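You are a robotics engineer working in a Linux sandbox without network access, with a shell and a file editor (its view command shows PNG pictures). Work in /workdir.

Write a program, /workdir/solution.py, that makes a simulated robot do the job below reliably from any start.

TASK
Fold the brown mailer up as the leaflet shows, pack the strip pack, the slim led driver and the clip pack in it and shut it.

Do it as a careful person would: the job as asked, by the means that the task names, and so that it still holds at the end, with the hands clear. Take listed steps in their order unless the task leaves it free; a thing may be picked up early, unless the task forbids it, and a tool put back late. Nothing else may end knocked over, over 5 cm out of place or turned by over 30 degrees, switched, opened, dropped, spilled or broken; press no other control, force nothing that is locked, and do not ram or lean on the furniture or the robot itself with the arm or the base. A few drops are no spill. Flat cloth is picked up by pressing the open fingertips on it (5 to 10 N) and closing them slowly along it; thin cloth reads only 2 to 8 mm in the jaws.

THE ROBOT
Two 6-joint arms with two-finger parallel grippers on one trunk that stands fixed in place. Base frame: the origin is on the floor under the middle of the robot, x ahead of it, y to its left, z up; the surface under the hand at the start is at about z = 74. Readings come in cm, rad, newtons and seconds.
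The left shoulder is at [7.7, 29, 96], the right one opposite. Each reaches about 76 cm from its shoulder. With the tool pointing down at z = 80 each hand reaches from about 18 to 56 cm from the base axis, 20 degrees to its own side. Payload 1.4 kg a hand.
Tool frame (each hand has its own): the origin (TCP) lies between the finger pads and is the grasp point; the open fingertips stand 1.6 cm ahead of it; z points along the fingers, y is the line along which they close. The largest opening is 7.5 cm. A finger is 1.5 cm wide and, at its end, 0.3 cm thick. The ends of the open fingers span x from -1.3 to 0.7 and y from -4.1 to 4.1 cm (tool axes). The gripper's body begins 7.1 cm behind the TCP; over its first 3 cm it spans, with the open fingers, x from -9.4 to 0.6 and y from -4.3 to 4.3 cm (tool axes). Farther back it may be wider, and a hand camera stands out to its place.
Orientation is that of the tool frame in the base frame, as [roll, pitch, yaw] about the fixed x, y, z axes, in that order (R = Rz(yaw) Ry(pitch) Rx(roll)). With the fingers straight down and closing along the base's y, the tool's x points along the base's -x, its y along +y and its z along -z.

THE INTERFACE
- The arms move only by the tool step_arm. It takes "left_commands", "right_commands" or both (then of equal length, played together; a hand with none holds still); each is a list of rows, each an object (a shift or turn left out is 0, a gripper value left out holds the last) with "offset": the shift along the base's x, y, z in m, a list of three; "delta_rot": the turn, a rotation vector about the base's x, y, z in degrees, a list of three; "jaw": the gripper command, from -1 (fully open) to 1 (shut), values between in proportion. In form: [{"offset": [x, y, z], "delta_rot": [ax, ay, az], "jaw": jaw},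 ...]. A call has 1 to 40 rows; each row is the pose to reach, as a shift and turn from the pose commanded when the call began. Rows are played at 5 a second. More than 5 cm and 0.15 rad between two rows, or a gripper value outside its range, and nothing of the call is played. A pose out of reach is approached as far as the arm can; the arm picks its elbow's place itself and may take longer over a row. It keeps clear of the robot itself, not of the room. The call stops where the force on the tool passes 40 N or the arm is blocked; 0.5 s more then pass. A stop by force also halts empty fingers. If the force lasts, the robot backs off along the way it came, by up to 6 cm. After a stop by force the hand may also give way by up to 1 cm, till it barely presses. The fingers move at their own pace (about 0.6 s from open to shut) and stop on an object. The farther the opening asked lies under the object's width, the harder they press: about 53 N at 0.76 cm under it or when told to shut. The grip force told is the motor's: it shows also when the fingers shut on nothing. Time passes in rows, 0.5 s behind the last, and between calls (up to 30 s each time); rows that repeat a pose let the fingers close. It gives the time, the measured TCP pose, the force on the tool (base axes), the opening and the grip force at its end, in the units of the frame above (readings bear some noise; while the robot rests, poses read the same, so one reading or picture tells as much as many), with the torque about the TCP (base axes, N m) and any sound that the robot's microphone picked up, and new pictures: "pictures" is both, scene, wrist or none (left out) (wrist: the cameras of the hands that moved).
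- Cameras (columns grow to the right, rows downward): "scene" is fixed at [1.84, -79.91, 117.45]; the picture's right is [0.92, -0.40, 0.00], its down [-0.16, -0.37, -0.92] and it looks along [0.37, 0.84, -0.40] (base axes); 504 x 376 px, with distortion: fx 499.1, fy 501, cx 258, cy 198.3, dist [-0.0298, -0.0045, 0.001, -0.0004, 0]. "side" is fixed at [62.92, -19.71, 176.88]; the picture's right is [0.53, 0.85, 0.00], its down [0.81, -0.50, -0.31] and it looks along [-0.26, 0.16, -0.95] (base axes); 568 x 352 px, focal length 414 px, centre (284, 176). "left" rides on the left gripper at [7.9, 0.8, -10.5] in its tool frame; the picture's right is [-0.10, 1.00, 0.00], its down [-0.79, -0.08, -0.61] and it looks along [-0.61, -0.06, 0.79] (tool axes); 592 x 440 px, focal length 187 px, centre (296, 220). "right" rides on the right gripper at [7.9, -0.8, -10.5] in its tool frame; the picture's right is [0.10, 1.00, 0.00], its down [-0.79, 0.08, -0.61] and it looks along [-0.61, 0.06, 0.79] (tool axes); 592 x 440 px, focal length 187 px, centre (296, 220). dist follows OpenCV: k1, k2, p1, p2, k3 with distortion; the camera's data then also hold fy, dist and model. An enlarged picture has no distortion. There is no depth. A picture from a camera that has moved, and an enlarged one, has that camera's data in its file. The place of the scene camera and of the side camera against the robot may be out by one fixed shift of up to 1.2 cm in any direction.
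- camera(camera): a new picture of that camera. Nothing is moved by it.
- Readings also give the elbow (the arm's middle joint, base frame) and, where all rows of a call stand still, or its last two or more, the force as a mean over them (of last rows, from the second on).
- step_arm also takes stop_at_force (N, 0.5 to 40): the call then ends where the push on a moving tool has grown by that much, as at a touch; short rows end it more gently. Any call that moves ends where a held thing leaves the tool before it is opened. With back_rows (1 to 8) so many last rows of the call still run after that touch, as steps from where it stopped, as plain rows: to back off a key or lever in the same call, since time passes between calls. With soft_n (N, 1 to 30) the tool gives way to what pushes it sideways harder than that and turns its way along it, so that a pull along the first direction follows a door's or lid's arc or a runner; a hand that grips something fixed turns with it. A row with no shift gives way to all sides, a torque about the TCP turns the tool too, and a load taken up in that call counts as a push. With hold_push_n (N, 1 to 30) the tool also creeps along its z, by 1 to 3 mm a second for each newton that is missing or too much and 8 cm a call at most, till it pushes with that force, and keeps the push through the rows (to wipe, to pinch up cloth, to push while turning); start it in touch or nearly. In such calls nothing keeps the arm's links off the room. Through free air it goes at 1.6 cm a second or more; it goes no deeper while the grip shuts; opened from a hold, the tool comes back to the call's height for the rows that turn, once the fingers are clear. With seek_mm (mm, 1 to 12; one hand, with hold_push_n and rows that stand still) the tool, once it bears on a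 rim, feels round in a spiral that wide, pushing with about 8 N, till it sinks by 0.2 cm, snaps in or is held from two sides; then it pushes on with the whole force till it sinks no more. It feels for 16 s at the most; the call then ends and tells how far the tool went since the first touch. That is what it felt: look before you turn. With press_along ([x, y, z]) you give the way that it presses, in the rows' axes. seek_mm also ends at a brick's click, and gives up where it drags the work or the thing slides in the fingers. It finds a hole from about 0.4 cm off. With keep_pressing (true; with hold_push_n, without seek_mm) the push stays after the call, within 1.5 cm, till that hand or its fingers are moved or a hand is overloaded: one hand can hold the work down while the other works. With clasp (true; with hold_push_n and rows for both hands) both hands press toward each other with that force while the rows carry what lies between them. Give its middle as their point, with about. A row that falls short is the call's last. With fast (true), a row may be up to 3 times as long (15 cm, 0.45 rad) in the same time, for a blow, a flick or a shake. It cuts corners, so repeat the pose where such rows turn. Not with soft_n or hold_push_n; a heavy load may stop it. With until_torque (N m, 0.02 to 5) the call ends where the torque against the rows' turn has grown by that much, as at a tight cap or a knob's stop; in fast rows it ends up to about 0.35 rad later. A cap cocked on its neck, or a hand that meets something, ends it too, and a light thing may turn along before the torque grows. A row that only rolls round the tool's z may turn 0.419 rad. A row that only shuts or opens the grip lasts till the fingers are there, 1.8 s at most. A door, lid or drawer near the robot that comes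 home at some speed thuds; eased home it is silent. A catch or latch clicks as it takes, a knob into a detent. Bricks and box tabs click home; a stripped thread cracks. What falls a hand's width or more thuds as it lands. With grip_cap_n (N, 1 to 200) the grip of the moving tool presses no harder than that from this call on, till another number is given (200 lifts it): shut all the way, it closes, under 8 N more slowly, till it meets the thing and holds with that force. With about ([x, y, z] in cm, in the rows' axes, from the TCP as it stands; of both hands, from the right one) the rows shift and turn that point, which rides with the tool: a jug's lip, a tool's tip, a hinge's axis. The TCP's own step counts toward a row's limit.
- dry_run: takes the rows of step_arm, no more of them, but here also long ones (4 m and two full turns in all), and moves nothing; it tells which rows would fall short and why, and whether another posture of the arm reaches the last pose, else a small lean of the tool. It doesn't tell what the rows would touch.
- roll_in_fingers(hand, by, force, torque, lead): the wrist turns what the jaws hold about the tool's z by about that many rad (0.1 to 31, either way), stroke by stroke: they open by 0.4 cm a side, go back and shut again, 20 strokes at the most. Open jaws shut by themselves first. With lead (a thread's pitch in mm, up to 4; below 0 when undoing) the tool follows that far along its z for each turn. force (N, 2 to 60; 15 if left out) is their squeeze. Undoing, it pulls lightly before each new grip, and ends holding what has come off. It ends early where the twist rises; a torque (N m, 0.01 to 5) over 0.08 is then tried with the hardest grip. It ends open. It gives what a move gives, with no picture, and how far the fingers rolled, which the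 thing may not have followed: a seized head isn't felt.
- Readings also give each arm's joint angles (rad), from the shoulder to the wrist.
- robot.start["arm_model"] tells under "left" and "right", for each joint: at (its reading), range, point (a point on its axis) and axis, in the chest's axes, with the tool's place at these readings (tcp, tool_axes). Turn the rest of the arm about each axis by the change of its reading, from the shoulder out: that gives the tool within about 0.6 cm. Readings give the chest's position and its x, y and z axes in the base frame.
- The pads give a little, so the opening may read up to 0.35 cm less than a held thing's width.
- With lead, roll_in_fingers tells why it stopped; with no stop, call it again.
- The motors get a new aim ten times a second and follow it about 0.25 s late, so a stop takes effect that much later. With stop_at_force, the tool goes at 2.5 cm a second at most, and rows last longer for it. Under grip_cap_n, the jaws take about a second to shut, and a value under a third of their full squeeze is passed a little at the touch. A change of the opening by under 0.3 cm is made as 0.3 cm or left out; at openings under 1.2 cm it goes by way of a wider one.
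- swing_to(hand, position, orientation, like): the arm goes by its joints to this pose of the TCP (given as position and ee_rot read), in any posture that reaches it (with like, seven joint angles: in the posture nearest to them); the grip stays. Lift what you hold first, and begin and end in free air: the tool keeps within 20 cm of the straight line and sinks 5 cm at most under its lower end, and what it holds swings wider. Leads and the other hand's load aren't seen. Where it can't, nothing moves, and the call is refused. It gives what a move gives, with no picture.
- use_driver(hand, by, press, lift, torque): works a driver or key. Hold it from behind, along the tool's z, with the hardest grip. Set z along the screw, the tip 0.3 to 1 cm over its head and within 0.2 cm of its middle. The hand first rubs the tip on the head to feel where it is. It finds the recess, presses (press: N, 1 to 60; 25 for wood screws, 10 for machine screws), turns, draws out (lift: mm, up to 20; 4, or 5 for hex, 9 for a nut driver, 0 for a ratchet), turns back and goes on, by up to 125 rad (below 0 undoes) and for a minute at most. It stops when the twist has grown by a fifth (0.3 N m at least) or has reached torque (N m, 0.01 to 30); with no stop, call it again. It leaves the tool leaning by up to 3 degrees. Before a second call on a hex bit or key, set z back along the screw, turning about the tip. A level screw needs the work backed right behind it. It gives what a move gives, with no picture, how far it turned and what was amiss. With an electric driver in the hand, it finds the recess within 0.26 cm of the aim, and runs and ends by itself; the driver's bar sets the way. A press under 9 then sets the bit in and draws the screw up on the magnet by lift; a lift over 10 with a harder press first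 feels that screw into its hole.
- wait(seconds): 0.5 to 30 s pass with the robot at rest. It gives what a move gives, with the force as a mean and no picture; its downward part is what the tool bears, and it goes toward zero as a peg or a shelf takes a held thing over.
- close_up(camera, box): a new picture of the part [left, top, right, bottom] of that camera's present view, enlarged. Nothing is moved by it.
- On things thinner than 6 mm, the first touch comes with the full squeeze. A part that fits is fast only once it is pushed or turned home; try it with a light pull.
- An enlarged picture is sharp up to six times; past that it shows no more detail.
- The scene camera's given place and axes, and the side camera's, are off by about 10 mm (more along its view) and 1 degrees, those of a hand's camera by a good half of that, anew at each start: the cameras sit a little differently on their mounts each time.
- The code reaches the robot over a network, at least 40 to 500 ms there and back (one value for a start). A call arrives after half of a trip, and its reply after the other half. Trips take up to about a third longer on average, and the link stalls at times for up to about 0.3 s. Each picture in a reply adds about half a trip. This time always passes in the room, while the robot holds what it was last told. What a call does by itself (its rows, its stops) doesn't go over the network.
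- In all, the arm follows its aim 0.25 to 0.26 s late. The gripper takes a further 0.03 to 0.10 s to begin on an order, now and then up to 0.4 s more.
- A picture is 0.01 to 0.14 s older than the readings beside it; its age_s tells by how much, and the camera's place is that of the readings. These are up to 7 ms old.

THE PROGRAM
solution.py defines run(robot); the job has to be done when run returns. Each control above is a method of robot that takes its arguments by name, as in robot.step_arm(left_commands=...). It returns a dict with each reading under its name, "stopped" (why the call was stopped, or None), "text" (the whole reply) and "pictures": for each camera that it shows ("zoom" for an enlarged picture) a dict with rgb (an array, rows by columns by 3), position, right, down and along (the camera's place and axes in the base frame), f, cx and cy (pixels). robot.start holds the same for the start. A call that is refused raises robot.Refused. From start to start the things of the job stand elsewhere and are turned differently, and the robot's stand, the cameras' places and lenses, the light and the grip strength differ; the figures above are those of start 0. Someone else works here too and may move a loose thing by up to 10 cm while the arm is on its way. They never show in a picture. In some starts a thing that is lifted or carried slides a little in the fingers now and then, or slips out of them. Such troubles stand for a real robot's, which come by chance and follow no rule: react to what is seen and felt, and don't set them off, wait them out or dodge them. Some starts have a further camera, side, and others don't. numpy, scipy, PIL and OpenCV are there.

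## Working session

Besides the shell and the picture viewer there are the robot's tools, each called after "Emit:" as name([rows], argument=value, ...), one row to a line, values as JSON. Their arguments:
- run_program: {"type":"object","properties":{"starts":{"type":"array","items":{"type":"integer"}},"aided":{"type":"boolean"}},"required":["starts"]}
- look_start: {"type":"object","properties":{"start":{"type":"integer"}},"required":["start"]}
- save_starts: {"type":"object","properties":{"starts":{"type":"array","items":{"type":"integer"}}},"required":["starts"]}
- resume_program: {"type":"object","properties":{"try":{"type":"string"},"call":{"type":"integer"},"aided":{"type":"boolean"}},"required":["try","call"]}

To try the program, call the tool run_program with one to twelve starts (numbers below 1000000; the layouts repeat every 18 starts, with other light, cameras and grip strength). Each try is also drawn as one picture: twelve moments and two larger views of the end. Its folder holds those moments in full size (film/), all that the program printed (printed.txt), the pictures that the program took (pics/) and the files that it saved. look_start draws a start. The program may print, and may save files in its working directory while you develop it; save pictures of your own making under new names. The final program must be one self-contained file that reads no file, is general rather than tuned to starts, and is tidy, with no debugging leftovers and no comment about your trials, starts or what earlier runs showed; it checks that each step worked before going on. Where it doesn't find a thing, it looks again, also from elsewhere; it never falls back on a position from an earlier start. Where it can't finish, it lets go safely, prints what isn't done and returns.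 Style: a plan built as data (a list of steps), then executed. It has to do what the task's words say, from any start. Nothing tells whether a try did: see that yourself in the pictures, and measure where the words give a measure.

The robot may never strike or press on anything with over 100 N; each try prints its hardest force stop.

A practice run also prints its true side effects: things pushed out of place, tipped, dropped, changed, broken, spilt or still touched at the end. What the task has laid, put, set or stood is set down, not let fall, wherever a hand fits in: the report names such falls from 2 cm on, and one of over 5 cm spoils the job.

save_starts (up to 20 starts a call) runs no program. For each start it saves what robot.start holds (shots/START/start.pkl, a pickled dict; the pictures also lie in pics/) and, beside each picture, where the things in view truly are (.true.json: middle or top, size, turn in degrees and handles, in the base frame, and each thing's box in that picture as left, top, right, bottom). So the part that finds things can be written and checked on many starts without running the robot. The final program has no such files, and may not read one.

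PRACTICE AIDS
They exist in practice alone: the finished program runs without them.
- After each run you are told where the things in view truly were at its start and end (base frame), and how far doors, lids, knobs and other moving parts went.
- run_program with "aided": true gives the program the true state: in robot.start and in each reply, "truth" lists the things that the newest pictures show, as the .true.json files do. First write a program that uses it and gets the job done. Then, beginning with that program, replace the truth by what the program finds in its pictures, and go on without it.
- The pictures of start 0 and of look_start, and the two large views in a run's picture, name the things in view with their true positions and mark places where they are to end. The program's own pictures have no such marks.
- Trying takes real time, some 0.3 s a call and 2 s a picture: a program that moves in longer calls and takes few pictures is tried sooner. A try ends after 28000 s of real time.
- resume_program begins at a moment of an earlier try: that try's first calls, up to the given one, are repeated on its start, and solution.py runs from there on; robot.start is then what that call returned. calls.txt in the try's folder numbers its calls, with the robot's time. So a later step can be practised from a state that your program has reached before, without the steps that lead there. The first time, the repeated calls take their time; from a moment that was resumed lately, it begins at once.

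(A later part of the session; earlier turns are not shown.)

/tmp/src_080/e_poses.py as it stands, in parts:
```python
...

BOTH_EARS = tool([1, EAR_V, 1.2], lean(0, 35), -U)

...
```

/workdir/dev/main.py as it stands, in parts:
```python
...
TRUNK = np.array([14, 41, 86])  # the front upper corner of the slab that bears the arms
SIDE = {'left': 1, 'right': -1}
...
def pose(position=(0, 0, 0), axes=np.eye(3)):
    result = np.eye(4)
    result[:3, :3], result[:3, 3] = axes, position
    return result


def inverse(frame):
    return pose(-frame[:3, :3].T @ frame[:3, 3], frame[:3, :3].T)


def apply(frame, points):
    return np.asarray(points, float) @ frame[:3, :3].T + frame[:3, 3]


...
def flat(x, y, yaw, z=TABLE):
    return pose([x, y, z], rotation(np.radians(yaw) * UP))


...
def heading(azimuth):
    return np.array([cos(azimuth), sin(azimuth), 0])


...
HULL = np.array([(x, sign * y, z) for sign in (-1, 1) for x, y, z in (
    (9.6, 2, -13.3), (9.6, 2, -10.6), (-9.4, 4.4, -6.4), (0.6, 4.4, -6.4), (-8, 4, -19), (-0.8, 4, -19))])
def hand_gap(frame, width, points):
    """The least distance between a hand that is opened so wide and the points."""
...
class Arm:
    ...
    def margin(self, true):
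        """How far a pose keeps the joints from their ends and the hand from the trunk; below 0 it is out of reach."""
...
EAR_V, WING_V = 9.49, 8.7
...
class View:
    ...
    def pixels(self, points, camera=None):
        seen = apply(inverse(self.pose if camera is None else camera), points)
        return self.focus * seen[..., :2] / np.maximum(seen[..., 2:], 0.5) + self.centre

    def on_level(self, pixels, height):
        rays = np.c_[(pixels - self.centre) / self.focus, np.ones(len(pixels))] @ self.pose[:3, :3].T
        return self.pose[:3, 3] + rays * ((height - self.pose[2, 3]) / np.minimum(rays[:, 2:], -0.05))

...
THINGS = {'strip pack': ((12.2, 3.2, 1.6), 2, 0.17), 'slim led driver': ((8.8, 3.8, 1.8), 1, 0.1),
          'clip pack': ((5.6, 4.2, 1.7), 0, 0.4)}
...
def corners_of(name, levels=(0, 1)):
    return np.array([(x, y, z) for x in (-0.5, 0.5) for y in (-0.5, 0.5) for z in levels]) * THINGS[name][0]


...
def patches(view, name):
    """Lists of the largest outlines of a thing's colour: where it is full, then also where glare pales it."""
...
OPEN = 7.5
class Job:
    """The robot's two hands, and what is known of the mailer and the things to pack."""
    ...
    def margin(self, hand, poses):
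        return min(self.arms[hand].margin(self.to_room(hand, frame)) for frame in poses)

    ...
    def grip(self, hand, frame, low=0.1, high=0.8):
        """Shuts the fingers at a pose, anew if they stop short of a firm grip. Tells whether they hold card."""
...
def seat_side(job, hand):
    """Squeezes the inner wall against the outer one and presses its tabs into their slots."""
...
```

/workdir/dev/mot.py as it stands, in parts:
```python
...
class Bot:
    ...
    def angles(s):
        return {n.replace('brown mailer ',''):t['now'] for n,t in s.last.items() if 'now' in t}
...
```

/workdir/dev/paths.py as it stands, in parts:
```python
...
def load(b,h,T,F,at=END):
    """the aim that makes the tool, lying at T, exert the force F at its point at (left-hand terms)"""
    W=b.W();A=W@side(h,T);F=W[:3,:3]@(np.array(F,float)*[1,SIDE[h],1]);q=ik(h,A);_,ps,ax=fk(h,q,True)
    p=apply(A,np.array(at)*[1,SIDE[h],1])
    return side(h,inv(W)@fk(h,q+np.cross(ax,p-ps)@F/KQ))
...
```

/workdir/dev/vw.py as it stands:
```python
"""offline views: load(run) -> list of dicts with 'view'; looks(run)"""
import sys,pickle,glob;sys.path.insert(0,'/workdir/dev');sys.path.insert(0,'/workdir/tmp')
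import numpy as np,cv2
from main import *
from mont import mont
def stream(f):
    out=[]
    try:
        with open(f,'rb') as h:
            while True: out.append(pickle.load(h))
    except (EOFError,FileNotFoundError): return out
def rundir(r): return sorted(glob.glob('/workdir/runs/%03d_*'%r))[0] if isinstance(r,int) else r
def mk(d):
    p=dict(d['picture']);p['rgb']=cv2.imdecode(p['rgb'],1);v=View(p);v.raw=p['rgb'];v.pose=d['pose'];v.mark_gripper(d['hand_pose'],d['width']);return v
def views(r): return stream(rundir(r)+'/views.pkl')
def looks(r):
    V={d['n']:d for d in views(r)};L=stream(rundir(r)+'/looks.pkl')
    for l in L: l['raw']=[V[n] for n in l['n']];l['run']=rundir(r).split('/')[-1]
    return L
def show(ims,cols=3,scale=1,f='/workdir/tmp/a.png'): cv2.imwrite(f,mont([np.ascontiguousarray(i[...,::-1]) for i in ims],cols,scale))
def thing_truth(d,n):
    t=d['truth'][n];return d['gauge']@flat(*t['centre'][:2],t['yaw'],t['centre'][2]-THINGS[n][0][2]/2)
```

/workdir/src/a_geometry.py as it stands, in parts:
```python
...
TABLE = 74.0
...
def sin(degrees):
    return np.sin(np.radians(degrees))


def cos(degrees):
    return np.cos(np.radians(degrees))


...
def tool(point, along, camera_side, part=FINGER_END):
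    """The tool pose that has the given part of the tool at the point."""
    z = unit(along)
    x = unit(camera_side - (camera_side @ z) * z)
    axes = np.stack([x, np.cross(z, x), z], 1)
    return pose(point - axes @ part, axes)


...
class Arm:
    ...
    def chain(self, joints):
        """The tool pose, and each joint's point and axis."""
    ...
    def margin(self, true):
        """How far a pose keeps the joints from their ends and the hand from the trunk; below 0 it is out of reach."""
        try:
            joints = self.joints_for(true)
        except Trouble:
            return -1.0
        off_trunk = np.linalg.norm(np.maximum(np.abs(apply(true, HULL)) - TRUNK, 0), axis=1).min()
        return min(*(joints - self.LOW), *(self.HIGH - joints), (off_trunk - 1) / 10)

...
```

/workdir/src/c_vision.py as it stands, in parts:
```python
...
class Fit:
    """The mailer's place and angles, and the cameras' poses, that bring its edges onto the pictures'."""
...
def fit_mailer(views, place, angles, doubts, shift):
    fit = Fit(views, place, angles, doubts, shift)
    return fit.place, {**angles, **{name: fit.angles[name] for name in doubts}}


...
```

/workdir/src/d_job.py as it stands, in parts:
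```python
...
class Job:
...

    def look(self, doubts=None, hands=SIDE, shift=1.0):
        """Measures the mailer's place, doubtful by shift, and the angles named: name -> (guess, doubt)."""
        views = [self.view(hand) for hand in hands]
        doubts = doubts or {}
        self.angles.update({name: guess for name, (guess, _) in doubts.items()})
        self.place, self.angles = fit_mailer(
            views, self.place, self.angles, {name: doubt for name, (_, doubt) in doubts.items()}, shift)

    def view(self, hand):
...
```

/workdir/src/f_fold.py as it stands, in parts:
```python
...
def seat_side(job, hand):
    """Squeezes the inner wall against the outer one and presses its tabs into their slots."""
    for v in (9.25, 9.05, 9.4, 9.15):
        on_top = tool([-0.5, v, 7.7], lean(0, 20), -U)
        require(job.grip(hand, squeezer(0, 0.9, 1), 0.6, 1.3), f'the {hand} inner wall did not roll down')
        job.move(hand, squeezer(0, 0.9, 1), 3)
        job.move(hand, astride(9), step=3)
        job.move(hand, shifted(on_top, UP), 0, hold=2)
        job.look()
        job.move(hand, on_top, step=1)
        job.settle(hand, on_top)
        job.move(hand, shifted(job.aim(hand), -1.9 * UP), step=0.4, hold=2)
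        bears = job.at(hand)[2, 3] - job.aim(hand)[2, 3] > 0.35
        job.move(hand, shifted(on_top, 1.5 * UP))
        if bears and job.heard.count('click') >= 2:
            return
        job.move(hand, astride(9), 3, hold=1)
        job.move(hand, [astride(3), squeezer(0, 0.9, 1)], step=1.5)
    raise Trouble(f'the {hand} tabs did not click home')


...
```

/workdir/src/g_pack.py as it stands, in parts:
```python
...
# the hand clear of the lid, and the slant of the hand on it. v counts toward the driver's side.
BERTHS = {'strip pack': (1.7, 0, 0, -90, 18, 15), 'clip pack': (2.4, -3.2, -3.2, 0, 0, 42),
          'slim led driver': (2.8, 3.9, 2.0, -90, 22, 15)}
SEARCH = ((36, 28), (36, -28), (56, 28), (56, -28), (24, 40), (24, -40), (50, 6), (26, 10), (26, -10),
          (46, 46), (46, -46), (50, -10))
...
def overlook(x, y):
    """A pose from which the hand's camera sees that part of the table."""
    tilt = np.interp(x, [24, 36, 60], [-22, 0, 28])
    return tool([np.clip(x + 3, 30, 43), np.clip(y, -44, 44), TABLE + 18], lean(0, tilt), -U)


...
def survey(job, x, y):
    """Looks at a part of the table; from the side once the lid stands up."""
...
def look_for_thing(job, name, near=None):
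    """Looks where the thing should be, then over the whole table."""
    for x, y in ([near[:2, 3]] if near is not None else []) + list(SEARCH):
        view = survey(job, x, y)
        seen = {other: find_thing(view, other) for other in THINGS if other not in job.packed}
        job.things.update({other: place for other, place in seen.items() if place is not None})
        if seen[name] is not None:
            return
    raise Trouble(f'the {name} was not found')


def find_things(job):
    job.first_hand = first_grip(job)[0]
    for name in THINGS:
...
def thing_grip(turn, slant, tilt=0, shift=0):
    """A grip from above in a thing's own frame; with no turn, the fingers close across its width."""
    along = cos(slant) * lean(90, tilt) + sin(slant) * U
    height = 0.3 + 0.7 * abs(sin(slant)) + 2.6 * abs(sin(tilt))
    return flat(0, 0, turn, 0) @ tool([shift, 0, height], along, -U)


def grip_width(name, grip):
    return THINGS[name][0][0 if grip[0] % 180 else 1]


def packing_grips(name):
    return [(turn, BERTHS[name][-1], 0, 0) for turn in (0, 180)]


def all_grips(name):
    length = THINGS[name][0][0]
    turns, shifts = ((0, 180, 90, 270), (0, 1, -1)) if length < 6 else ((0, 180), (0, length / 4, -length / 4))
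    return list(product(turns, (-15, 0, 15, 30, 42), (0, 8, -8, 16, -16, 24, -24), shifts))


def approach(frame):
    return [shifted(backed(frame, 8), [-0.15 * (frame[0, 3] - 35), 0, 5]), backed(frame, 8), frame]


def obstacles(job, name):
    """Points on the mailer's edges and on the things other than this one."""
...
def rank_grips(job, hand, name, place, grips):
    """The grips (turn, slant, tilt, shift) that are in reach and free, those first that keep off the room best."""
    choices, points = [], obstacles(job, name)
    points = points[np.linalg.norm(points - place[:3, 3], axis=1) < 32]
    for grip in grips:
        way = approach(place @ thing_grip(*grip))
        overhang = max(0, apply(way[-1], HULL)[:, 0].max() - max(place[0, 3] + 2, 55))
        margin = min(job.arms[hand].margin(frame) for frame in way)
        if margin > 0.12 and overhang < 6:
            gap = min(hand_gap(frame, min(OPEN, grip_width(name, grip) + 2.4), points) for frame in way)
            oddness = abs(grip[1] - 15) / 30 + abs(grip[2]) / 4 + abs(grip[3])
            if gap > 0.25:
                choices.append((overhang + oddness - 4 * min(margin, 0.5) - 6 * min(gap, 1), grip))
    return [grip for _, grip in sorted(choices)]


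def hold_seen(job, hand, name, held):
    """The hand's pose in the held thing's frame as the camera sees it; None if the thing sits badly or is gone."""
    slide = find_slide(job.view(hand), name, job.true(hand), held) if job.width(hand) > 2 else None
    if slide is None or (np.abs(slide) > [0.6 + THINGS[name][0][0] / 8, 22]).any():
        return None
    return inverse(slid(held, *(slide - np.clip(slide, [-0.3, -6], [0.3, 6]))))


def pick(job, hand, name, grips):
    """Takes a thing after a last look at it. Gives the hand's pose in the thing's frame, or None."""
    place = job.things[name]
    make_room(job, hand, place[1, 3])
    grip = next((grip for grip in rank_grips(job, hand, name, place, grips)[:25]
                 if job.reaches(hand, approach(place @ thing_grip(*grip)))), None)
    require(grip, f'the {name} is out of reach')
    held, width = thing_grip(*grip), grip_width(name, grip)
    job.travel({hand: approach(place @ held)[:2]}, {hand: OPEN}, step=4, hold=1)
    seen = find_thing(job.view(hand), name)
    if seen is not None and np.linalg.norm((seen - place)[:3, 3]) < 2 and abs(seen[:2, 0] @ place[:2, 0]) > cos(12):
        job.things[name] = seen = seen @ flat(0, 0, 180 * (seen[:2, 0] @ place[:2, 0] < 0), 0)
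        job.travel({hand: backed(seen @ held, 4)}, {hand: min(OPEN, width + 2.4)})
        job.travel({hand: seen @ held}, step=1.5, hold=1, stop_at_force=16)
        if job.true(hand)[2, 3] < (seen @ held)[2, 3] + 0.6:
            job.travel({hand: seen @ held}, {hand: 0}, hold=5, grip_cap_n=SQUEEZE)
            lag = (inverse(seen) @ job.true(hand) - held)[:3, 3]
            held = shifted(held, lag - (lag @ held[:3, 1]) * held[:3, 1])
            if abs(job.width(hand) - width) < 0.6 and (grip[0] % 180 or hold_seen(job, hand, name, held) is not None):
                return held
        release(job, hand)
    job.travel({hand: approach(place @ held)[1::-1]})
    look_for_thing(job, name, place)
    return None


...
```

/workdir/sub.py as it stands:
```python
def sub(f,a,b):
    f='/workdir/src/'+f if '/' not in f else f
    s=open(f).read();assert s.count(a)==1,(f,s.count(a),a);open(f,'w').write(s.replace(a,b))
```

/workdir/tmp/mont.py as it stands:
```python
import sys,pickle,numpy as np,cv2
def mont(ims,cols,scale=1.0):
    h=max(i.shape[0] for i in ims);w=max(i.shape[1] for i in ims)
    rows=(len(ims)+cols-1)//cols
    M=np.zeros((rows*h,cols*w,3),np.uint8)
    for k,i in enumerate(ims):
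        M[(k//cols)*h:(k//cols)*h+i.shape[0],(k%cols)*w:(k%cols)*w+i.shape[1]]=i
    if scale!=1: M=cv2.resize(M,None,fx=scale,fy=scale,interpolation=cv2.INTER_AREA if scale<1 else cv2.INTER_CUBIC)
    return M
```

```bash
cd /workdir && cat > tmp/t9.py <<'E'
import sys,time;sys.path.insert(0,'/workdir/dev')
from vw import *
np.set_printoptions(precision=2,suppress=True)
st=pickle.load(open('/workdir/shots/6/start.pkl','rb'))
class R: start=st
job=Job(R);job.place=flat(29.7,-9.4,-16.6);name='slim led driver';P=flat(19.7,14,-75);job.things={name:P}
for g in rank_grips(job,'left',name,P,all_grips(name))[:14]:
    T=P@thing_grip(*g);print(g,round(job.arms['left'].margin(T),2),np.linalg.norm(np.maximum(np.abs(apply(T,HULL))-TRUNK,0),axis=1).round(1))
for g in ((0,0,8,0),(0,0,-8,0),(180,0,8,0),(180,0,-8,0),(0,15,16,0),(0,15,-16,0)):
    print(g,[round(job.arms['left'].margin(T),2) for T in approach(P@thing_grip(*g))],hand_gap(P@thing_grip(*g),6.2,obstacles(job,name)).round(2))
V=views('/workdir/runs/081_start9');ims=[]
for d in V:
    if d['n'] in (29,38,48,54):
        v=mk(d);P=thing_truth(d,'strip pack');im=np.clip(v.rgb,0,255).astype(np.uint8).copy()
        for o in next(patches(v,'strip pack')): cv2.polylines(im,[o.astype(np.int32)],True,(255,255,0),1)
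        ims.append(im);print(d['n'],v.pose[:3,3],v.pixels(apply(P,corners_of('strip pack',(0,)))).round().tolist())
show(ims,2,.8)
E
python3 tmp/t9.py; grep -n "def ears2" -A6 -r dev/*.py tmp/*.py | head -12
```

```text
(0, 0, -8, 0) 0.14 [ 5.   3.1  5.   2.4 11.7 10.8  7.8  6.8 13.4 10.8 16.7 15.1]
(0, -15, -8, 0) 0.2 [ 7.5  5.3  5.1  3.  10.4 10.8 10.   8.4 13.5 11.4 16.4 15.8]
(0, -15, 0, 2.2) 0.14 [ 6.1  3.9  4.9  2.4  8.6  9.1  8.7  7.2 13.4 10.9 14.9 14.3]
(0, 15, -16, 0) 0.2 [ 3.8  3.1  6.2  3.  14.2 11.5  7.4  6.8 14.3 11.1 18.4 15.5]
(0, 0, -16, 0) 0.26 [ 6.6  4.8  6.2  3.6 13.8 12.6  9.5  8.3 14.4 11.8 18.7 17. ]
(0, 15, -8, 2.2) 0.14 [ 2.7  2.4  5.3  2.4 12.7 10.1  6.4  6.2 13.7 10.8 17.  14.2]
(0, 0, -8, 2.2) 0.2 [ 5.4  3.7  5.6  3.  12.1 11.1  8.3  7.4 14.  11.4 17.2 15.6]
(0, -15, -8, 2.2) 0.25 [ 7.8  5.7  5.7  3.5 10.8 11.1 10.5  8.9 14.1 11.9 17.  16.3]
(0, -15, -16, 0) 0.31 [ 9.1  7.   5.9  4.1 12.6 12.8 11.7 10.1 14.1 12.3 18.3 17.7]
(0, -15, -8, -2.2) 0.14 [ 7.1  4.8  4.5  2.4 10.  10.5  9.5  7.9 13.  10.8 15.9 15.3]
(0, 15, -24, 0) 0.31 [ 5.4  4.4  7.7  4.1 16.1 13.1  8.8  7.9 15.4 11.9 20.2 17.2]
(0, 15, -16, 2.2) 0.25 [ 4.4  3.7  6.7  3.5 14.6 11.8  7.9  7.4 14.9 11.7 18.9 16. ]
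(0, 0, -24, 0) 0.38 [ 8.2  6.4  7.4  4.8 15.8 14.4 11.1  9.8 15.2 12.6 20.5 18.7]
(0, 0, -16, 2.2) 0.32 [ 7.1  5.4  6.8  4.2 14.2 12.9 10.   8.9 14.9 12.4 19.2 17.5]
(0, 0, 8, 0) [np.float64(0.63), np.float64(0.29), np.float64(-0.07)] 3.86
(0, 0, -8, 0) [np.float64(0.5), np.float64(0.52), np.float64(0.14)] 3.23
(180, 0, 8, 0) [np.float64(-0.3), np.float64(-0.36), np.float64(-0.4)] 6.31
(180, 0, -8, 0) [np.float64(-0.61), np.float64(-0.72), np.float64(-0.65)] 6.38
(0, 15, 16, 0) [np.float64(0.52), np.float64(0.17), np.float64(-0.1)] 5.63
(0, 15, -16, 0) [np.float64(0.56), np.float64(0.58), np.float64(0.2)] 4.85
29 [ 31.86 -28.59 104.24] [[142.0, 92.0], [114.0, 80.0], [133.0, -48.0], [94.0, -71.0]]
38 [ 27.9  -40.58 105.84] [[239.0, 206.0], [221.0, 199.0], [264.0, 136.0], [244.0, 127.0]]
48 [ 27.15 -10.65 105.68] [[55.0, 184.0], [33.0, 176.0], [56.0, 106.0], [31.0, 96.0]]
54 [ 32.79 -10.78 101.49] [[-140.0, -52.0], [-206.0, -80.0], [-574.0, -575.0], [-812.0, -735.0]]
dev/paths.py:198:def ears2(back=0,u=1.,z=1.2,beta=35):
dev/paths.py-199-    """one grip on both ears"""
dev/paths.py-200-    return tool([u,9.49,z],lean(0,beta),hz(180))@pose([0,0,-back])
dev/paths.py-201-def repush(b,h,th0,top=87):
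dev/paths.py-202-    G(b,h,[shifted(behind(th0-14,7),[-4,3,0]),behind(th0-14,6),behind(th0-14)],0,'behind',step=3)
dev/paths.py-203-    G(b,h,[behind(t) for t in(78,top)],0,'up',step=1.2,hold=1)
dev/paths.py-204-    G(b,h,[behind(80),behind(76),behind(76,8)],0,'off',step=2)
```

View /workdir/tmp/a.png

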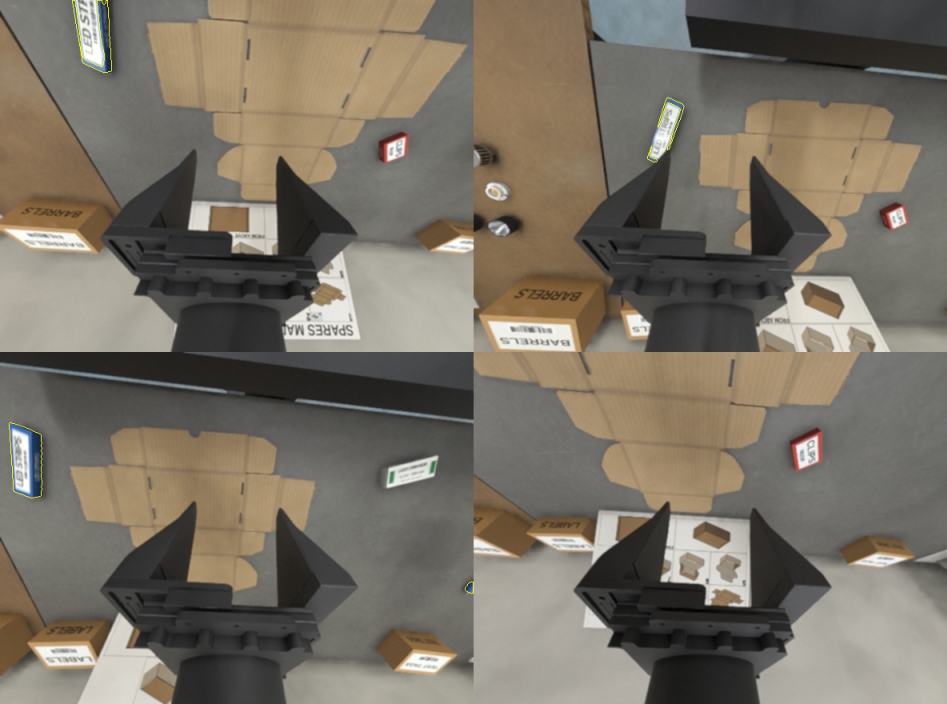

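```bash
cd /workdir && python3 - <<'E'
from sub import sub
sub('e_poses.py',"BOTH_EARS = tool([1, EAR_V, 1.2]","BOTH_EARS = tool([0.55, EAR_V, 1.2]")
sub('a_geometry.py',"np.abs(apply(true, HULL))","np.abs(apply(self.chain(joints)[0], HULL))")
sub('a_geometry.py',"(off_trunk - 1) / 10)","(off_trunk - 1.5) / 10)")
sub('g_pack.py',"[-22, 0, 28])","[-12, 0, 28])")
sub('g_pack.py',"np.clip(x + 3, 30, 43)","np.clip(x + 3, 29, 43)")
sub('g_pack.py','''    """Looks where the thing should be, then over the whole table."""
    for x, y in ([near[:2, 3]] if near is not None else []) + list(SEARCH):
        view = survey(job, x, y)
''','''    """Looks where the thing should be, then over the whole table, and first wherever its colour shows."""
    spots, tried = ([near[:2, 3]] if near is not None else []) + list(SEARCH), []
    while spots and len(tried) < 24:
        tried.append(spots.pop(0))
        view = survey(job, *tried[-1])
''')
sub('g_pack.py','''        if seen[name] is not None:
            return
''','''        if seen[name] is not None:
            return
        for pixels in next(patches(view, name))[-2:]:
            glimpse = view.on_level(pixels, TABLE + 1).mean(0)[:2]
            if (np.abs(glimpse - [42, 0]) < [28, 55]).all() and np.linalg.norm(glimpse - tried, axis=1).min() > 5:
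                spots.insert(0, glimpse)
''')
sub('g_pack.py',"+ 2.6 * abs(sin(tilt))","+ 2 * abs(sin(tilt))")
sub('g_pack.py','''def grip_width(name, grip):
    return THINGS[name][0][0 if grip[0] % 180 else 1]
''','''def grip_span(name, turn):
    """The angle by which a grip is askew, the thing's width between the fingers, and their opening for it."""
    askew = abs((turn + 45) % 90 - 45)
    width = THINGS[name][0][int(abs(cos(turn)) > 0.7)]
    return askew, width, min(OPEN, width + 2.4 + askew / 20)
''')
sub('g_pack.py','''    return list(product(turns, (-15, 0, 15, 30, 42), (0, 8, -8, 16, -16, 24, -24), shifts))
''','''    turns = [turn + askew for turn in turns for askew in ((0, 15, -15, 30, -30) if turn % 180 == 0 else (0,))]
    return list(product(turns, (-15, 0, 15, 30, 42), (0, 8, -8, 16, -16), shifts))
''')
sub('g_pack.py','''        margin = min(job.arms[hand].margin(frame) for frame in way)
        if margin > 0.12 and overhang < 6:
            gap = min(hand_gap(frame, min(OPEN, grip_width(name, grip) + 2.4), points) for frame in way)
            oddness = abs(grip[1] - 15) / 30 + abs(grip[2]) / 4 + abs(grip[3])
            if gap > 0.25:
                choices.append((overhang + oddness - 4 * min(margin, 0.5) - 6 * min(gap, 1), grip))
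''','''        if overhang < 6 and job.arms[hand].margin(way[-1]) > 0.12:
            askew, _, opening = grip_span(name, grip[0])
            margin = min(job.arms[hand].margin(frame) for frame in way)
            gap = min(hand_gap(frame, opening, points) for frame in way)
            oddness = askew / 8 + abs(grip[1] - 15) / 30 + grip[2] ** 2 / 50 + abs(grip[3])
            if margin > 0.12 and gap > 0.25:
                choices.append((overhang + oddness - 6 * min(margin, 0.35) - 6 * min(gap, 1), grip))
''')
sub('g_pack.py',"held, width = thing_grip(*grip), grip_width(name, grip)","held, (askew, width, opening) = thing_grip(*grip), grip_span(name, grip[0])")
sub('g_pack.py',"{hand: min(OPEN, width + 2.4)})","{hand: opening})")
sub('g_pack.py','''            if abs(job.width(hand) - width) < 0.6 and (grip[0] % 180 or hold_seen(job, hand, name, held) is not None):
''','''            if -0.6 < job.width(hand) - width < 0.6 + askew / 20 and (
                    grip not in packing_grips(name) or hold_seen(job, hand, name, held) is not None):
''')
sub('g_pack.py',"grips)[:25]","grips)[:40]")
E
python3 build.py fix=1 until=hold_the_right_side; time python3 tmp/t9.py 2>&1 | head -8; grep "===" runs/081_start6/log.txt
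```

```text
(0, -15, -8, 0) 0.15 [ 7.4  5.2  5.1  3.  10.3 10.7  9.9  8.4 13.5 11.4 16.4 15.8]
(15, -15, -8, 0) 0.22 [ 6.6  4.1  8.2  3.7 13.  11.7  8.5  6.6 15.7 11.2 18.8 16.5]
(0, 0, -8, 2.2) 0.15 [ 5.3  3.7  5.6  3.  12.  11.   8.3  7.4 14.  11.4 17.2 15.6]
(0, -15, -8, 2.2) 0.2 [ 7.8  5.7  5.7  3.5 10.8 11.  10.4  8.9 14.1 11.9 16.9 16.3]
(15, -15, 0, 2.2) 0.19 [ 5.9  3.4  8.6  3.8 11.7 10.4  7.9  6.2 16.2 11.4 18.  15.6]
(30, -15, 0, 0) 0.12 [ 5.4  2.7 10.5  3.7 13.7 10.9  6.3  3.9 16.8  9.9 18.9 15.3]
(0, 15, -16, 0) 0.15 [ 3.8  3.1  6.2  3.  14.1 11.3  7.4  6.8 14.3 11.1 18.3 15.4]
(0, 0, -16, 0) 0.21 [ 6.5  4.8  6.2  3.6 13.7 12.4  9.4  8.3 14.4 11.8 18.6 16.9]
=== call 25, 36 s: find the things
=== call 40, 58 s: set the strip pack aside
=== call 59, 87 s: set the slim led driver aside
real	0m1.157s
user	0m1.226s
sys	0m0.073s
```

Emit:
resume_program(try="081_start10", call=161, aided=true)

```text
start 10: the program ran to its end; ended at 363 s after 38 calls; force stops 0; side effects: mailer left front ear is still touched; mailer left back ear is still touched; picture: runs/082_start10/film.png
truly, at the start (base frame, cm): brown mailer middle [35.2, 0.4, 74.1], turned -97.0 degrees; strip pack middle [47.4, -32.2, 74.8], turned 11.0 degrees; brown mailer inside top [35.6, 0.4, 74.3], turned -97.0 degrees; slim led driver middle [47.4, 36.3, 74.9], turned 14.0 degrees; clip pack middle [45.1, 49.2, 74.8], turned -107.0 degrees; brown mailer right front ear middle [24.8, -10.6, 74.1], turned to -0.0 degrees (shut 90.0, open 0.0); brown mailer left inner wall middle [37.6, 20.8, 74.1], turned to 0.0 degrees (shut 90.0, open 0.0); brown mailer front wall middle [26.1, 1.5, 74.1], turned to 0.0 degrees (shut 90.0, open 0.0); brown mailer left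 wall top middle [37.2, 17.2, 74.1], turned to 0.0 degrees (shut 90.0, open 0.0); brown mailer right outer wall middle [33.7, -12.7, 74.1], turned to -0.0 degrees (shut 90.0, open 0.0); brown mailer left front ear middle [27.6, 13.5, 74.1], turned to -0.0 degrees (shut 90.0, open 0.0); brown mailer left outer wall middle [36.8, 13.5, 74.1], turned to -0.0 degrees (shut 90.0, open 0.0); brown mailer right wall top middle [33.3, -16.4, 74.1], turned to 0.0 degrees (shut 90.0, open 0.0); brown mailer right inner wall middle [32.9, -20.0, 74.1], turned to 0.0 degrees (shut 90.0, open 0.0); brown mailer right back ear middle [42.9, -12.7, 74.1], turned to 0.0 degrees (shut 90.0, open 0.0); brown mailer left back ear middle [45.7, 11.4, 74.1], turned to 0.0 degrees (shut 90.0, open 0.0)
truly, at the end (base frame, cm): brown mailer middle [40.8, 0.8, 74.2], turned -92.0 degrees; strip pack middle [40.3, -36.3, 74.8], turned 0.0 degrees; brown mailer inside top [41.2, 0.7, 74.3], turned -92.0 degrees; slim led driver middle [47.4, 36.3, 74.9], turned 14.0 degrees; clip pack middle [45.1, 49.2, 74.8], turned -107.0 degrees; brown mailer left front ear middle [37.7, 10.3, 77.5], turned to 92.0 degrees (shut 90.0, open 0.0); brown mailer right wall top middle [40.5, -8.8, 80.8], turned to 93.3 degrees (shut 90.0, open 0.0); brown mailer left back ear middle [44.5, 10.0, 77.5], turned to 91.7 degrees (shut 90.0, open 0.0); brown mailer left outer wall middle [41.2, 14.0, 74.3], turned to 0.2 degrees (shut 90.0, open 0.0); brown mailer right inner wall middle [40.5, -8.4, 77.5], turned to 86.1 degrees (shut 90.0, open 0.0); brown mailer right outer wall middle [40.5, -9.1, 77.5], turned to 89.6 degrees (shut 90.0, open 0.0); brown mailer right front ear middle [37.1, -8.6, 77.5],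 turned to 89.5 degrees (shut 90.0, open 0.0); brown mailer right lid wing middle [46.8, -10.7, 86.6], turned to 0.0 degrees (shut 90.0, open 0.0); brown mailer left wall top middle [41.3, 17.6, 74.3], turned to -0.0 degrees (shut 90.0, open 0.0); brown mailer front wall middle [34.8, 0.9, 77.5], turned to 88.1 degrees (shut 90.0, open 0.0); brown mailer back wall middle [46.8, 0.5, 77.6], turned to 87.8 degrees (shut 90.0, open 0.0)
truly, parts that move: brown mailer right front ear turns from 90 (shut) to 0 (open) degrees: -0 at the start, -0 to 172 on the way, 89.5 at the end; brown mailer left inner wall turns from 90 (shut) to 0 (open) degrees: 0 at the start, 0 to 0 on the way, -0 at the end; brown mailer front wall turns from 90 (shut) to 0 (open) degrees: 0 at the start, 0 to 92.6 on the way, 88.1 at the end; brown mailer left wall top turns from 90 (shut) to 0 (open) degrees: 0 at the start, 0 to 0 on the way, -0 at the end; brown mailer right outer wall turns from 90 (shut) to 0 (open) degrees: -0 at the start, -0 to 90.4 on the way, 89.6 at the end; brown mailer left front ear turns from 90 (shut) to 0 (open) degrees: -0 at the start, -0 to 172 on the way, 92 at the end; brown mailer left outer wall turns from 90 (shut) to 0 (open) degrees: -0 at the start, -0 to 0.8 on the way, 0.2 at the end; brown mailer right wall top turns from 90 (shut) to 0 (open) degrees: 0 at the start, 0 to 99.5 on the way, 93.3 at the end
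```

```bash
cd /workdir && ./F 082_start10 "" zzz 190 2>/dev/null | head -0; sed 's/lag\[[-0. 1]*\] //g' runs/082_start10/log.txt | grep "grip\|raise_side\|roll_side" | cut -c1-170; sed -i 's/BOTH_EARS = tool(\[0.55/BOTH_EARS = tool([0.1/' solution.py
```

```text
#170 318s hold_both_walls:1230/grip:735 L[0.6 9.4 1.1] F[0 0 2] w0.21 
#177 328s raise_side:1244 L[0.4 9.7 3.4] lag[-0.2 0.2 -0.3] F[0 -0 -2] w0.21 R[-2.5 27.1 5.9] F[-2 -1 1] w0.00 box[-0.4 0.3 -0.4] 
#178 331s raise_side:1245 R[-2.3 22.2 0.6] lag[0.2 0.2 -0.3] F[0 2 2] w0.00 box[-0.3 0.8 -0.2] 
#179 332s raise_side:1246 L[0.6 10.1 1.2] lag[0.0 0.6 0.0] F[1 3 4] w0.21 R[-1.3 21.0 3.1] lag[0.0 0.1 -0.4] F[-2 3 -2] w0.00 box[0.1 1.0 0.3] Router=10 Lfe=92 Rtop=9 Rin
#180 334s raise_side:1247 R[-1.2 18.0 8.3] lag[0.1 0.2 -0.2] F[1 1 -2] w0.00 box[-0.0 0.8 0.4] Router=36
#183 337s roll_side:1257 R[-1.7 10.0 11.6] lag[-0.2 0.2 -0.2] F[-1 1 -2] w0.00 Router=86 Rtop=6 Rinner=6
#184 341s roll_side:1261 R[-1.4 7.9 4.8] lag[0.3 -0.5 0.4] F[0 -0 -0] w7.27 Router=90 Rtop=76 Rinner=12
#185 344s roll_side:1264 R[-1.1 8.0 3.7] lag[0.2 -0.2 0.1] F[-1 1 2] w3.97 box[-0.2 0.0 -1.4] Rtop=100 Rinner=32
#186 346s roll_side:1266 R[-0.9 7.9 1.6] lag[0.4 -0.1 0.2] F[-1 1 2] w4.20 box[-0.2 -0.1 -1.8] Rfe=91 Rinner=50
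#188 350s roll_side:1267 R[-1.1 9.4 1.2] lag[0.2 -0.1 0.1] F[3 -2 2] w0.94 box[-0.2 -0.1 -2.0] Rtop=81 Rinner=99
#189 351s seat_side:1274/grip:735 R[-1.1 9.5 1.2] lag[0.2 -0.1 0.1] F[1 -1 3] w0.86 box[-0.2 -0.1 -1.8] 
```

Emit:
resume_program(try="081_start10", call=161, aided=true)

```text
start 10: the program ran to its end; ended at 378 s after 50 calls; force stops 0; side effects: mailer left front ear is still touched; mailer left back ear is still touched; picture: runs/083_start10/film.png
truly, at the start (base frame, cm): brown mailer middle [35.2, 0.4, 74.1], turned -97.0 degrees; strip pack middle [47.4, -32.2, 74.8], turned 11.0 degrees; brown mailer inside top [35.6, 0.4, 74.3], turned -97.0 degrees; slim led driver middle [47.4, 36.3, 74.9], turned 14.0 degrees; clip pack middle [45.1, 49.2, 74.8], turned -107.0 degrees; brown mailer right front ear middle [24.8, -10.6, 74.1], turned to -0.0 degrees (shut 90.0, open 0.0); brown mailer left inner wall middle [37.6, 20.8, 74.1], turned to 0.0 degrees (shut 90.0, open 0.0); brown mailer front wall middle [26.1, 1.5, 74.1], turned to 0.0 degrees (shut 90.0, open 0.0); brown mailer left wall top middle [37.2, 17.2, 74.1], turned to 0.0 degrees (shut 90.0, open 0.0); brown mailer right outer wall middle [33.7, -12.7, 74.1], turned to -0.0 degrees (shut 90.0, open 0.0); brown mailer left front ear middle [27.6, 13.5, 74.1], turned to -0.0 degrees (shut 90.0, open 0.0); brown mailer left outer wall middle [36.8, 13.5, 74.1], turned to -0.0 degrees (shut 90.0, open 0.0); brown mailer right wall top middle [33.3, -16.4, 74.1], turned to 0.0 degrees (shut 90.0, open 0.0); brown mailer right inner wall middle [32.9, -20.0, 74.1], turned to 0.0 degrees (shut 90.0, open 0.0); brown mailer right back ear middle [42.9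, -12.7, 74.1], turned to 0.0 degrees (shut 90.0, open 0.0); brown mailer left back ear middle [45.7, 11.4, 74.1], turned to 0.0 degrees (shut 90.0, open 0.0)
truly, at the end (base frame, cm): brown mailer middle [41.1, 0.4, 74.2], turned -90.0 degrees; strip pack middle [40.3, -36.3, 74.8], turned 0.0 degrees; brown mailer inside top [41.5, 0.4, 74.3], turned -90.0 degrees; slim led driver middle [47.4, 36.3, 74.9], turned 14.0 degrees; clip pack middle [45.1, 49.2, 74.8], turned -107.0 degrees; brown mailer left front ear middle [37.7, 9.9, 77.5], turned to 90.4 degrees (shut 90.0, open 0.0); brown mailer right wall top middle [41.1, -9.1, 80.8], turned to 93.1 degrees (shut 90.0, open 0.0); brown mailer left back ear middle [44.4, 9.9, 77.5], turned to 90.6 degrees (shut 90.0, open 0.0); brown mailer left outer wall middle [41.0, 13.6, 74.2], turned to 0.1 degrees (shut 90.0, open 0.0); brown mailer right inner wall middle [41.1, -8.7, 77.5], turned to 86.2 degrees (shut 90.0, open 0.0); brown mailer right outer wall middle [41.1, -9.4, 77.5], turned to 89.6 degrees (shut 90.0, open 0.0); brown mailer right front ear middle [37.7, -9.1, 77.5], turned to 89.5 degrees (shut 90.0, open 0.0); brown mailer left wall top middle [41.0, 17.3, 74.2], turned to -0.0 degrees (shut 90.0, open 0.0); brown mailer right lid wing middle [47.5, -10.7, 86.6], turned to 0.0 degrees (shut 90.0, open 0.0); brown mailer front wall middle [35.0, 0.4, 77.5], turned to 88.1 degrees (shut 90.0, open 0.0); brown mailer left inner wall middle [41.0, 21.0, 74.2], turned to -0.0 degrees (shut 90.0, open 0.0)
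truly, parts that move: brown mailer right front ear turns from 90 (shut) to 0 (open) degrees: -0 at the start, -0 to 92.3 on the way, 89.5 at the end; brown mailer left inner wall turns from 90 (shut) to 0 (open) degrees: 0 at the start, 0 to 0 on the way, -0 at the end; brown mailer front wall turns from 90 (shut) to 0 (open) degrees: 0 at the start, 0 to 88.5 on the way, 88.1 at the end; brown mailer left wall top turns from 90 (shut) to 0 (open) degrees: 0 at the start, 0 to 0 on the way, -0 at the end; brown mailer right outer wall turns from 90 (shut) to 0 (open) degrees: -0 at the start, -0 to 90.4 on the way, 89.6 at the end; brown mailer left front ear turns from 90 (shut) to 0 (open) degrees: -0 at the start, -0 to 93.1 on the way, 90.4 at the end; brown mailer left outer wall turns from 90 (shut) to 0 (open) degrees: -0 at the start, -0 to 0.2 on the way, 0.1 at the end; brown mailer right wall top turns from 90 (shut) to 0 (open) degrees: 0 at the start, 0 to 99.4 on the way, 93.1 at the end
```

```bash
cd /workdir && sed 's/lag\[[-0. 1]*\] //g' runs/083_start10/log.txt | grep "grip\|raise_side\|roll_side" | cut -c1-170
```

```text
#170 318s hold_both_walls:1230/grip:735 L[0.2 9.3 1.2] lag[0.1 -0.2 -0.0] F[-2 2 2] w0.21 
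#177 328s raise_side:1244 L[-0.2 9.6 3.4] lag[-0.3 0.2 -0.3] F[0 1 -2] w0.21 R[-2.5 27.0 5.9] F[-3 -1 1] w0.00 box[-0.4 0.4 0.3] 
#178 331s raise_side:1245 R[-2.3 22.2 0.5] lag[0.2 0.2 -0.4] F[0 2 2] w0.00 box[-0.4 0.9 0.3] Router=2 base=2
#179 332s raise_side:1246 L[0.0 10.1 1.2] lag[-0.1 0.6 -0.0] F[0 4 5] w0.23 R[-1.1 21.1 3.0] lag[0.2 0.3 -0.4] F[-1 3 -1] w0.00 box[0.0 1.1 1.4] Router=9 Rtop=9 Rinner=9 
#180 334s raise_side:1247 R[-1.1 17.9 8.3] lag[0.3 0.1 -0.1] F[2 2 -2] w0.00 box[0.0 0.8 1.4] Router=36
#183 337s roll_side:1257 R[-1.7 9.9 11.7] lag[-0.2 0.1 -0.2] F[-2 1 -2] w0.00 Router=86 Rtop=6 Rinner=6
#184 341s roll_side:1261 R[-1.4 8.0 4.7] lag[0.2 -0.5 0.4] F[0 -0 0] w7.29 Router=90 Rtop=77 Rinner=12
#185 344s roll_side:1264 R[-1.1 8.1 3.7] lag[0.2 -0.1 -0.0] F[-1 1 1] w3.99 Rtop=99 Rinner=34
#186 346s roll_side:1266 R[-0.8 7.9 1.6] lag[0.5 -0.1 0.2] F[-2 3 2] w4.20 Rfe=91 Rinner=49
#188 350s roll_side:1267 R[-1.0 9.5 1.3] lag[0.3 -0.0 0.2] F[2 -1 5] w0.84 Rtop=70 Rinner=110
#189 351s seat_side:1274/grip:735 R[-1.0 9.5 1.3] lag[0.3 -0.0 0.2] F[4 -1 4] w0.84 
#201 366s seat_side:1274/grip:735 R[-1.4 9.5 1.2] F[-1 1 1] w0.84 Lfe=90 Rtop=72
```

```bash
cd /workdir && sed -i 's/BOTH_EARS = tool(\[0.55/BOTH_EARS = tool([0.45/' src/e_poses.py; awk '/^#189/,/^#211/' runs/083_start10/log.txt | cut -c1-170; grep -c "seat_side.*grip" runs/08[01]_*/log.txt | tr '\n' ' '; cat runs/081_start12/log.txt | awk '/: pack the slim/,/: hold the lid/' | grep -v dry_run | sed 's/lag\[[-0. 1]*\] //g' | cut -c1-150
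```

```text
#189 351s seat_side:1274/grip:735 R[-1.0 9.5 1.3] lag[0.3 -0.0 0.2] F[4 -1 4] w0.84 
#190 352s seat_side:1275 R[-1.1 9.5 1.3] lag[0.2 -0.0 0.2] F[1 -0 2] w3.04 box[-0.0 -0.3 -0.4] 
#191 354s seat_side:1276 R[-1.1 9.4 8.7] lag[-0.1 -0.1 -0.3] F[0 -0 -2] w3.04 box[-0.0 -0.4 -0.4] 
#192 355s seat_side:1277 R[-0.6 9.1 8.7] lag[-0.1 -0.2 0.0] F[-2 2 -1] w0.00 box[-0.0 -0.4 -0.4] Lbe=92
  LOOK seat_side:1278 0.2s err[-0.10 0.20 -0.25] 
#195 357s seat_side:1279 R[-0.6 9.1 7.8] lag[-0.1 -0.1 0.1] F[1 -1 2] w0.00 
#196 358s seat_side:1280/settle:752 R[-0.4 9.3 7.6] lag[-0.0 -0.1 -0.1] F[3 -3 -0] w0.00 
#197 360s seat_side:1281 R[-0.5 9.4 7.0] lag[-0.1 0.0 1.2] F[-5 1 28] w0.00 Rinner=109
#198 362s seat_side:1283 R[-0.6 9.2 8.9] lag[-0.1 -0.1 -0.3] F[0 -0 -2] w0.00 
#199 363s seat_side:1286 R[-1.1 9.4 8.9] lag[-0.1 -0.1 -0.1] F[3 -1 -1] w3.00 
#200 365s seat_side:1287 R[-1.4 9.5 1.2] lag[-0.1 -0.1 0.1] F[1 -0 3] w3.00 
#201 366s seat_side:1274/grip:735 R[-1.4 9.5 1.2] lag[-0.1 -0.1 0.1] F[-1 1 1] w0.84 Lfe=90 Rtop=72
#202 368s seat_side:1275 R[-1.3 9.5 1.2] lag[-0.0 -0.0 0.1] F[0 -0 1] w3.04 Rtop=76 Rinner=104
#203 369s seat_side:1276 R[-1.1 9.4 8.7] lag[-0.1 -0.1 -0.3] F[1 -1 -2] w3.04 
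#204 370s seat_side:1277 R[-0.6 9.0 8.7] lag[-0.1 -0.1 0.0] F[-3 1 -0] w0.00 
  LOOK seat_side:1278 0.1s err[-0.10 0.19 -0.39] 
#207 372s seat_side:1279 R[-0.6 9.1 7.8] lag[-0.1 0.0 0.1] F[1 -1 2] w0.00 
#208 374s seat_side:1280/settle:752 R[-0.5 9.0 7.8] lag[-0.1 -0.1 0.1] F[-3 1 0] w0.00 
   !! #209 step_arm ['heard: click, click']
#209 376s seat_side:1281 R[-0.5 8.9 6.8] lag[-0.1 -0.1 1.0] F[-6 2 26] w0.00 Rtop=94 Rinner=86
#210 377s seat_side:1283 R[-0.5 9.0 8.8] lag[0.0 -0.0 -0.4] F[-1 -0 -2] w0.00 
=== call 211, 378 s: hold the right side
final {'Rfe': 90, 'Linner': 0, 'front': 88, 'Ltop': 0, 'Router': 90, 'Lfe': 90, 'Louter': 0, 'Rtop': 93, 'Rinner': 86, 'Rbe': 90, 'Lbe': 91, 'back': 88, 'Rwing': 0, 'Lwin
runs/080_start1/log.txt:2 runs/080_start11/log.txt:3 runs/080_start16/log.txt:2 runs/080_start3/log.txt:0 runs/080_start4/log.txt:0 runs/080_start7/log.txt:0 runs/081_start10/log.txt:0 runs/081_start12/log.txt:2 runs/081_start5/log.txt:2 runs/081_start6/log.txt:0 runs/081_start8/log.txt:2 runs/081_start9/log.txt:0 === call 309, 533 s: pack the slim led driver
#310 534s centre_box:1318 L[-8.4 22.7 20.9] F[3 1 1] w5.95 R[-5.5 23.1 21.0] F[-0 -1 0] w6.03 
  LOOK centre_box:1319 0.2s err[-0.16 -0.07 -0.13] back 89/89 front 90/89 
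#314 537s pick:1455 L[-4.4 35.0 8.2] F[-2 -0 1] w7.45 
#316 539s pick:1459 L[-3.3 35.1 4.4] F[-1 -0 2] w6.15 
#317 541s pick:1460 L[-2.4 35.0 0.5] lag[-0.2 -0.1 -0.0] F[-3 -0 2] w6.15 
#318 545s pick:1462 L[-2.3 35.0 0.4] lag[-0.1 -0.2 -0.0] F[-1 0 0] w3.77 
   !! #320 step_arm ['stopped in row 4 (left hand): the held thing left the tool; the commanded pose is now the measured one']
#321 552s put_in:1552 L[0.2 3.9 9.6] F[-3 3 0] w0.00 
#322 554s put_in:1558/release:1474 L[0.1 3.9 9.5] lag[-0.0 -0.2 0.1] F[0 0 1] w1.00 
#323 556s put_in:1559 L[0.1 4.1 9.5] F[-1 -0 2] w1.00 
#324 557s look_into_box:1568 L[0.0 -4.0 10.0] F[-5 5 0] w6.03 
#326 562s pack:1595 L[-7.0 23.1 20.9] F[1 0 0] w6.03 
#327 564s survey:1366 L[0.8 35.2 18.0] F[-4 -1 -0] w7.50 
#329 566s centre_box:1318 L[-8.5 22.8 20.9] F[2 2 1] w7.50 R[-5.4 23.2 21.0] F[-0 0 0] w6.03 
  LOOK centre_box:1319 0.2s err[-0.12 -0.05 -0.19] back 89/89 front 90/89 
#333 569s pick:1455 L[-4.3 34.9 8.3] F[-1 0 2] w7.50 
#335 571s pick:1459 L[-3.3 35.0 4.4] F[-3 -0 1] w6.20 
#336 573s pick:1460 L[-2.3 35.0 0.6] F[-3 1 2] w6.20 
#337 577s pick:1462 L[-2.2 35.0 0.5] F[-1 -0 0] w3.77 
#339 583s put_in:1552 L[0.0 3.9 9.5] F[-3 3 -1] w3.77 sl[40.9 3.9 83.9 -94.0 23.0]
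#341 589s put_in:1556 L[2.6 2.1 1.5] F[-2 1 1] w3.77 sl[43.4 2.1 75.9 -93.0 23.0] cl[42.4 -4.3 75.1 177.0 0.0]
#342 590s put_in:1558/release:1474 L[2.7 2.0 1.6] F[-2 2 1] w4.78 sl[43.5 2.1 75.2 -92.0 0.0]
#343 592s put_in:1559 L[0.2 3.8 9.5] F[3 -3 0] w4.78 
#344 593s look_into_box:1568 L[0.1 -4.1 10.1] F[-4 5 -1] w5.97 
#346 598s pack:1595 L[-6.9 23.1 21.0] F[3 1 1] w5.97 
=== call 347, 599 s: hold the lid
```

```bash
cd /workdir && python3 - <<'E'
from sub import sub
sub('c_vision.py','''    fit = Fit(views, place, angles, doubts, shift)
    return fit.place, {**angles, **{name: fit.angles[name] for name in doubts}}
''','''    """The best fit from all the guesses at the angles, and from farther afield if the mailer has been moved."""
    spread = {name: doubt for name, (_, doubt) in doubts.items()}
    starts = [{**angles, **dict(zip(doubts, guesses))}
              for guesses in product(*(np.atleast_1d(guess) for guess, _ in doubts.values()))]
    fit = max((Fit(views, place, start, spread, shift) for start in starts), key=lambda fit: fit.support)
    if fit.support < 0.45:
        afield = max((Fit(views, place @ flat(u, v, yaw, 0), fit.start[1], spread, 2) for u, v, yaw in product(
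            (-7, 0, 7), (-7, 0, 7), (-12, 0, 12))), key=lambda fit: fit.matches * fit.support)
        fit = afield if afield.support > 0.6 and afield.matches > 1.5 * fit.matches else fit
    return fit.place, {**angles, **{name: fit.angles[name] for name in doubts}}
''')
sub('d_job.py','''        """Measures the mailer's place, doubtful by shift, and the angles named: name -> (guess, doubt)."""
        views = [self.view(hand) for hand in hands]
        doubts = doubts or {}
        self.angles.update({name: guess for name, (guess, _) in doubts.items()})
        self.place, self.angles = fit_mailer(
            views, self.place, self.angles, {name: doubt for name, (_, doubt) in doubts.items()}, shift)
''','''        """Measures the mailer's place, doubtful by shift, and the angles named: name -> (guesses, doubt)."""
        views = [self.view(hand) for hand in SIDE]
        self.place, self.angles = fit_mailer(views, self.place, self.angles, doubts or {}, shift)
''')
sub('d_job.py',"def look(self, doubts=None, hands=SIDE, shift=1.0):","def look(self, doubts=None, shift=1.0):")
sub('f_fold.py',"for v in (9.25, 9.05, 9.4, 9.15):","for v in (9.15, 9, 9.3, 9.1, 8.9):")
E
python3 build.py only; cat > tmp/t10.py <<'E'
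import sys,time;sys.path.insert(0,'/workdir/dev')
from vw import *
from collections import defaultdict
R=defaultdict(list);rng=np.random.default_rng(0);M=[]
for r in sorted(glob.glob('/workdir/runs/0[78][01789]_*')):
  for l in looks(r):
    a,k=l['args'];D=dict((a[0] if a else k.get('doubts')) or {});shift=k.get('shift',1.);key=None
    for n,(g,d) in D.items():
        if 'back ear' in n and (g,d)==(12,10): D[n]=((4,18,34,48),5);key=n;t='pry'
        if 'back ear' in n and (g,d)==(20,8): D[n]=((18,34),5);key=n;t='second'
        if n=='lid' and g==88: D={'lid':((91,80,68,55,40,20),4)};key=n;t='lid';break
    place,ang=l['before']
    if key:
        vs=[mk(d) for d in l['raw']]
        if t=='lid': ang={**ang,'tuck':90}
        P,A=fit_mailer(vs,place,ang,D,shift);R[t].append('%.0f/%.0f'%(A[key],l['angles'][key]))
    elif l['where'].startswith(('centre_box','hold_lid','let_go_of')) and rng.random()<.3 or l['where'].startswith('take_back') and rng.random()<.5:
        vs=[mk(d) for d in l['raw']];o=flat(*(rng.uniform(5,10)*heading(rng.uniform(0,360))[:2]),rng.uniform(-15,15),0);t0=time.time()
        P,A=fit_mailer(vs,place@o,ang,D,shift);M.append('%s %.1f (%.0fs)'%(l['where'][:4],np.linalg.norm((inverse(P)@l['place'])[:2,3]),time.time()-t0))
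for k,v in R.items(): print(k,*v)
print(*M)
E
python3 tmp/t10.py
```

```text
pry -0/0 -0/0 -0/0 -0/0 0/0 0/0 0/0 0/0 0/0 2/5 34/30 2/6 34/33 4/6 34/31 2/2 25/28 0/0 1/0 3/4 34/34 6/6 34/40 34/43 34/45 34/46 34/47 4/6 34/34 4/8 34/34 5/7 34/32 4/6 4/34
lid 84/91 94/91 94/91 56/1 55/1 94/91 94/91 94/91
second 18/30 34/33 34/31 34/28 34/35 34/34 34/35 34/32 18/34
take 0.1 (0s) let_ 0.1 (3s) hold 0.1 (3s) take 0.1 (0s) take 13.4 (3s) take 0.1 (0s) take 0.2 (0s) cent 0.2 (2s) cent 0.2 (2s) take 0.1 (0s) cent 0.2 (0s) cent 0.1 (2s) cent 0.2 (2s)
```

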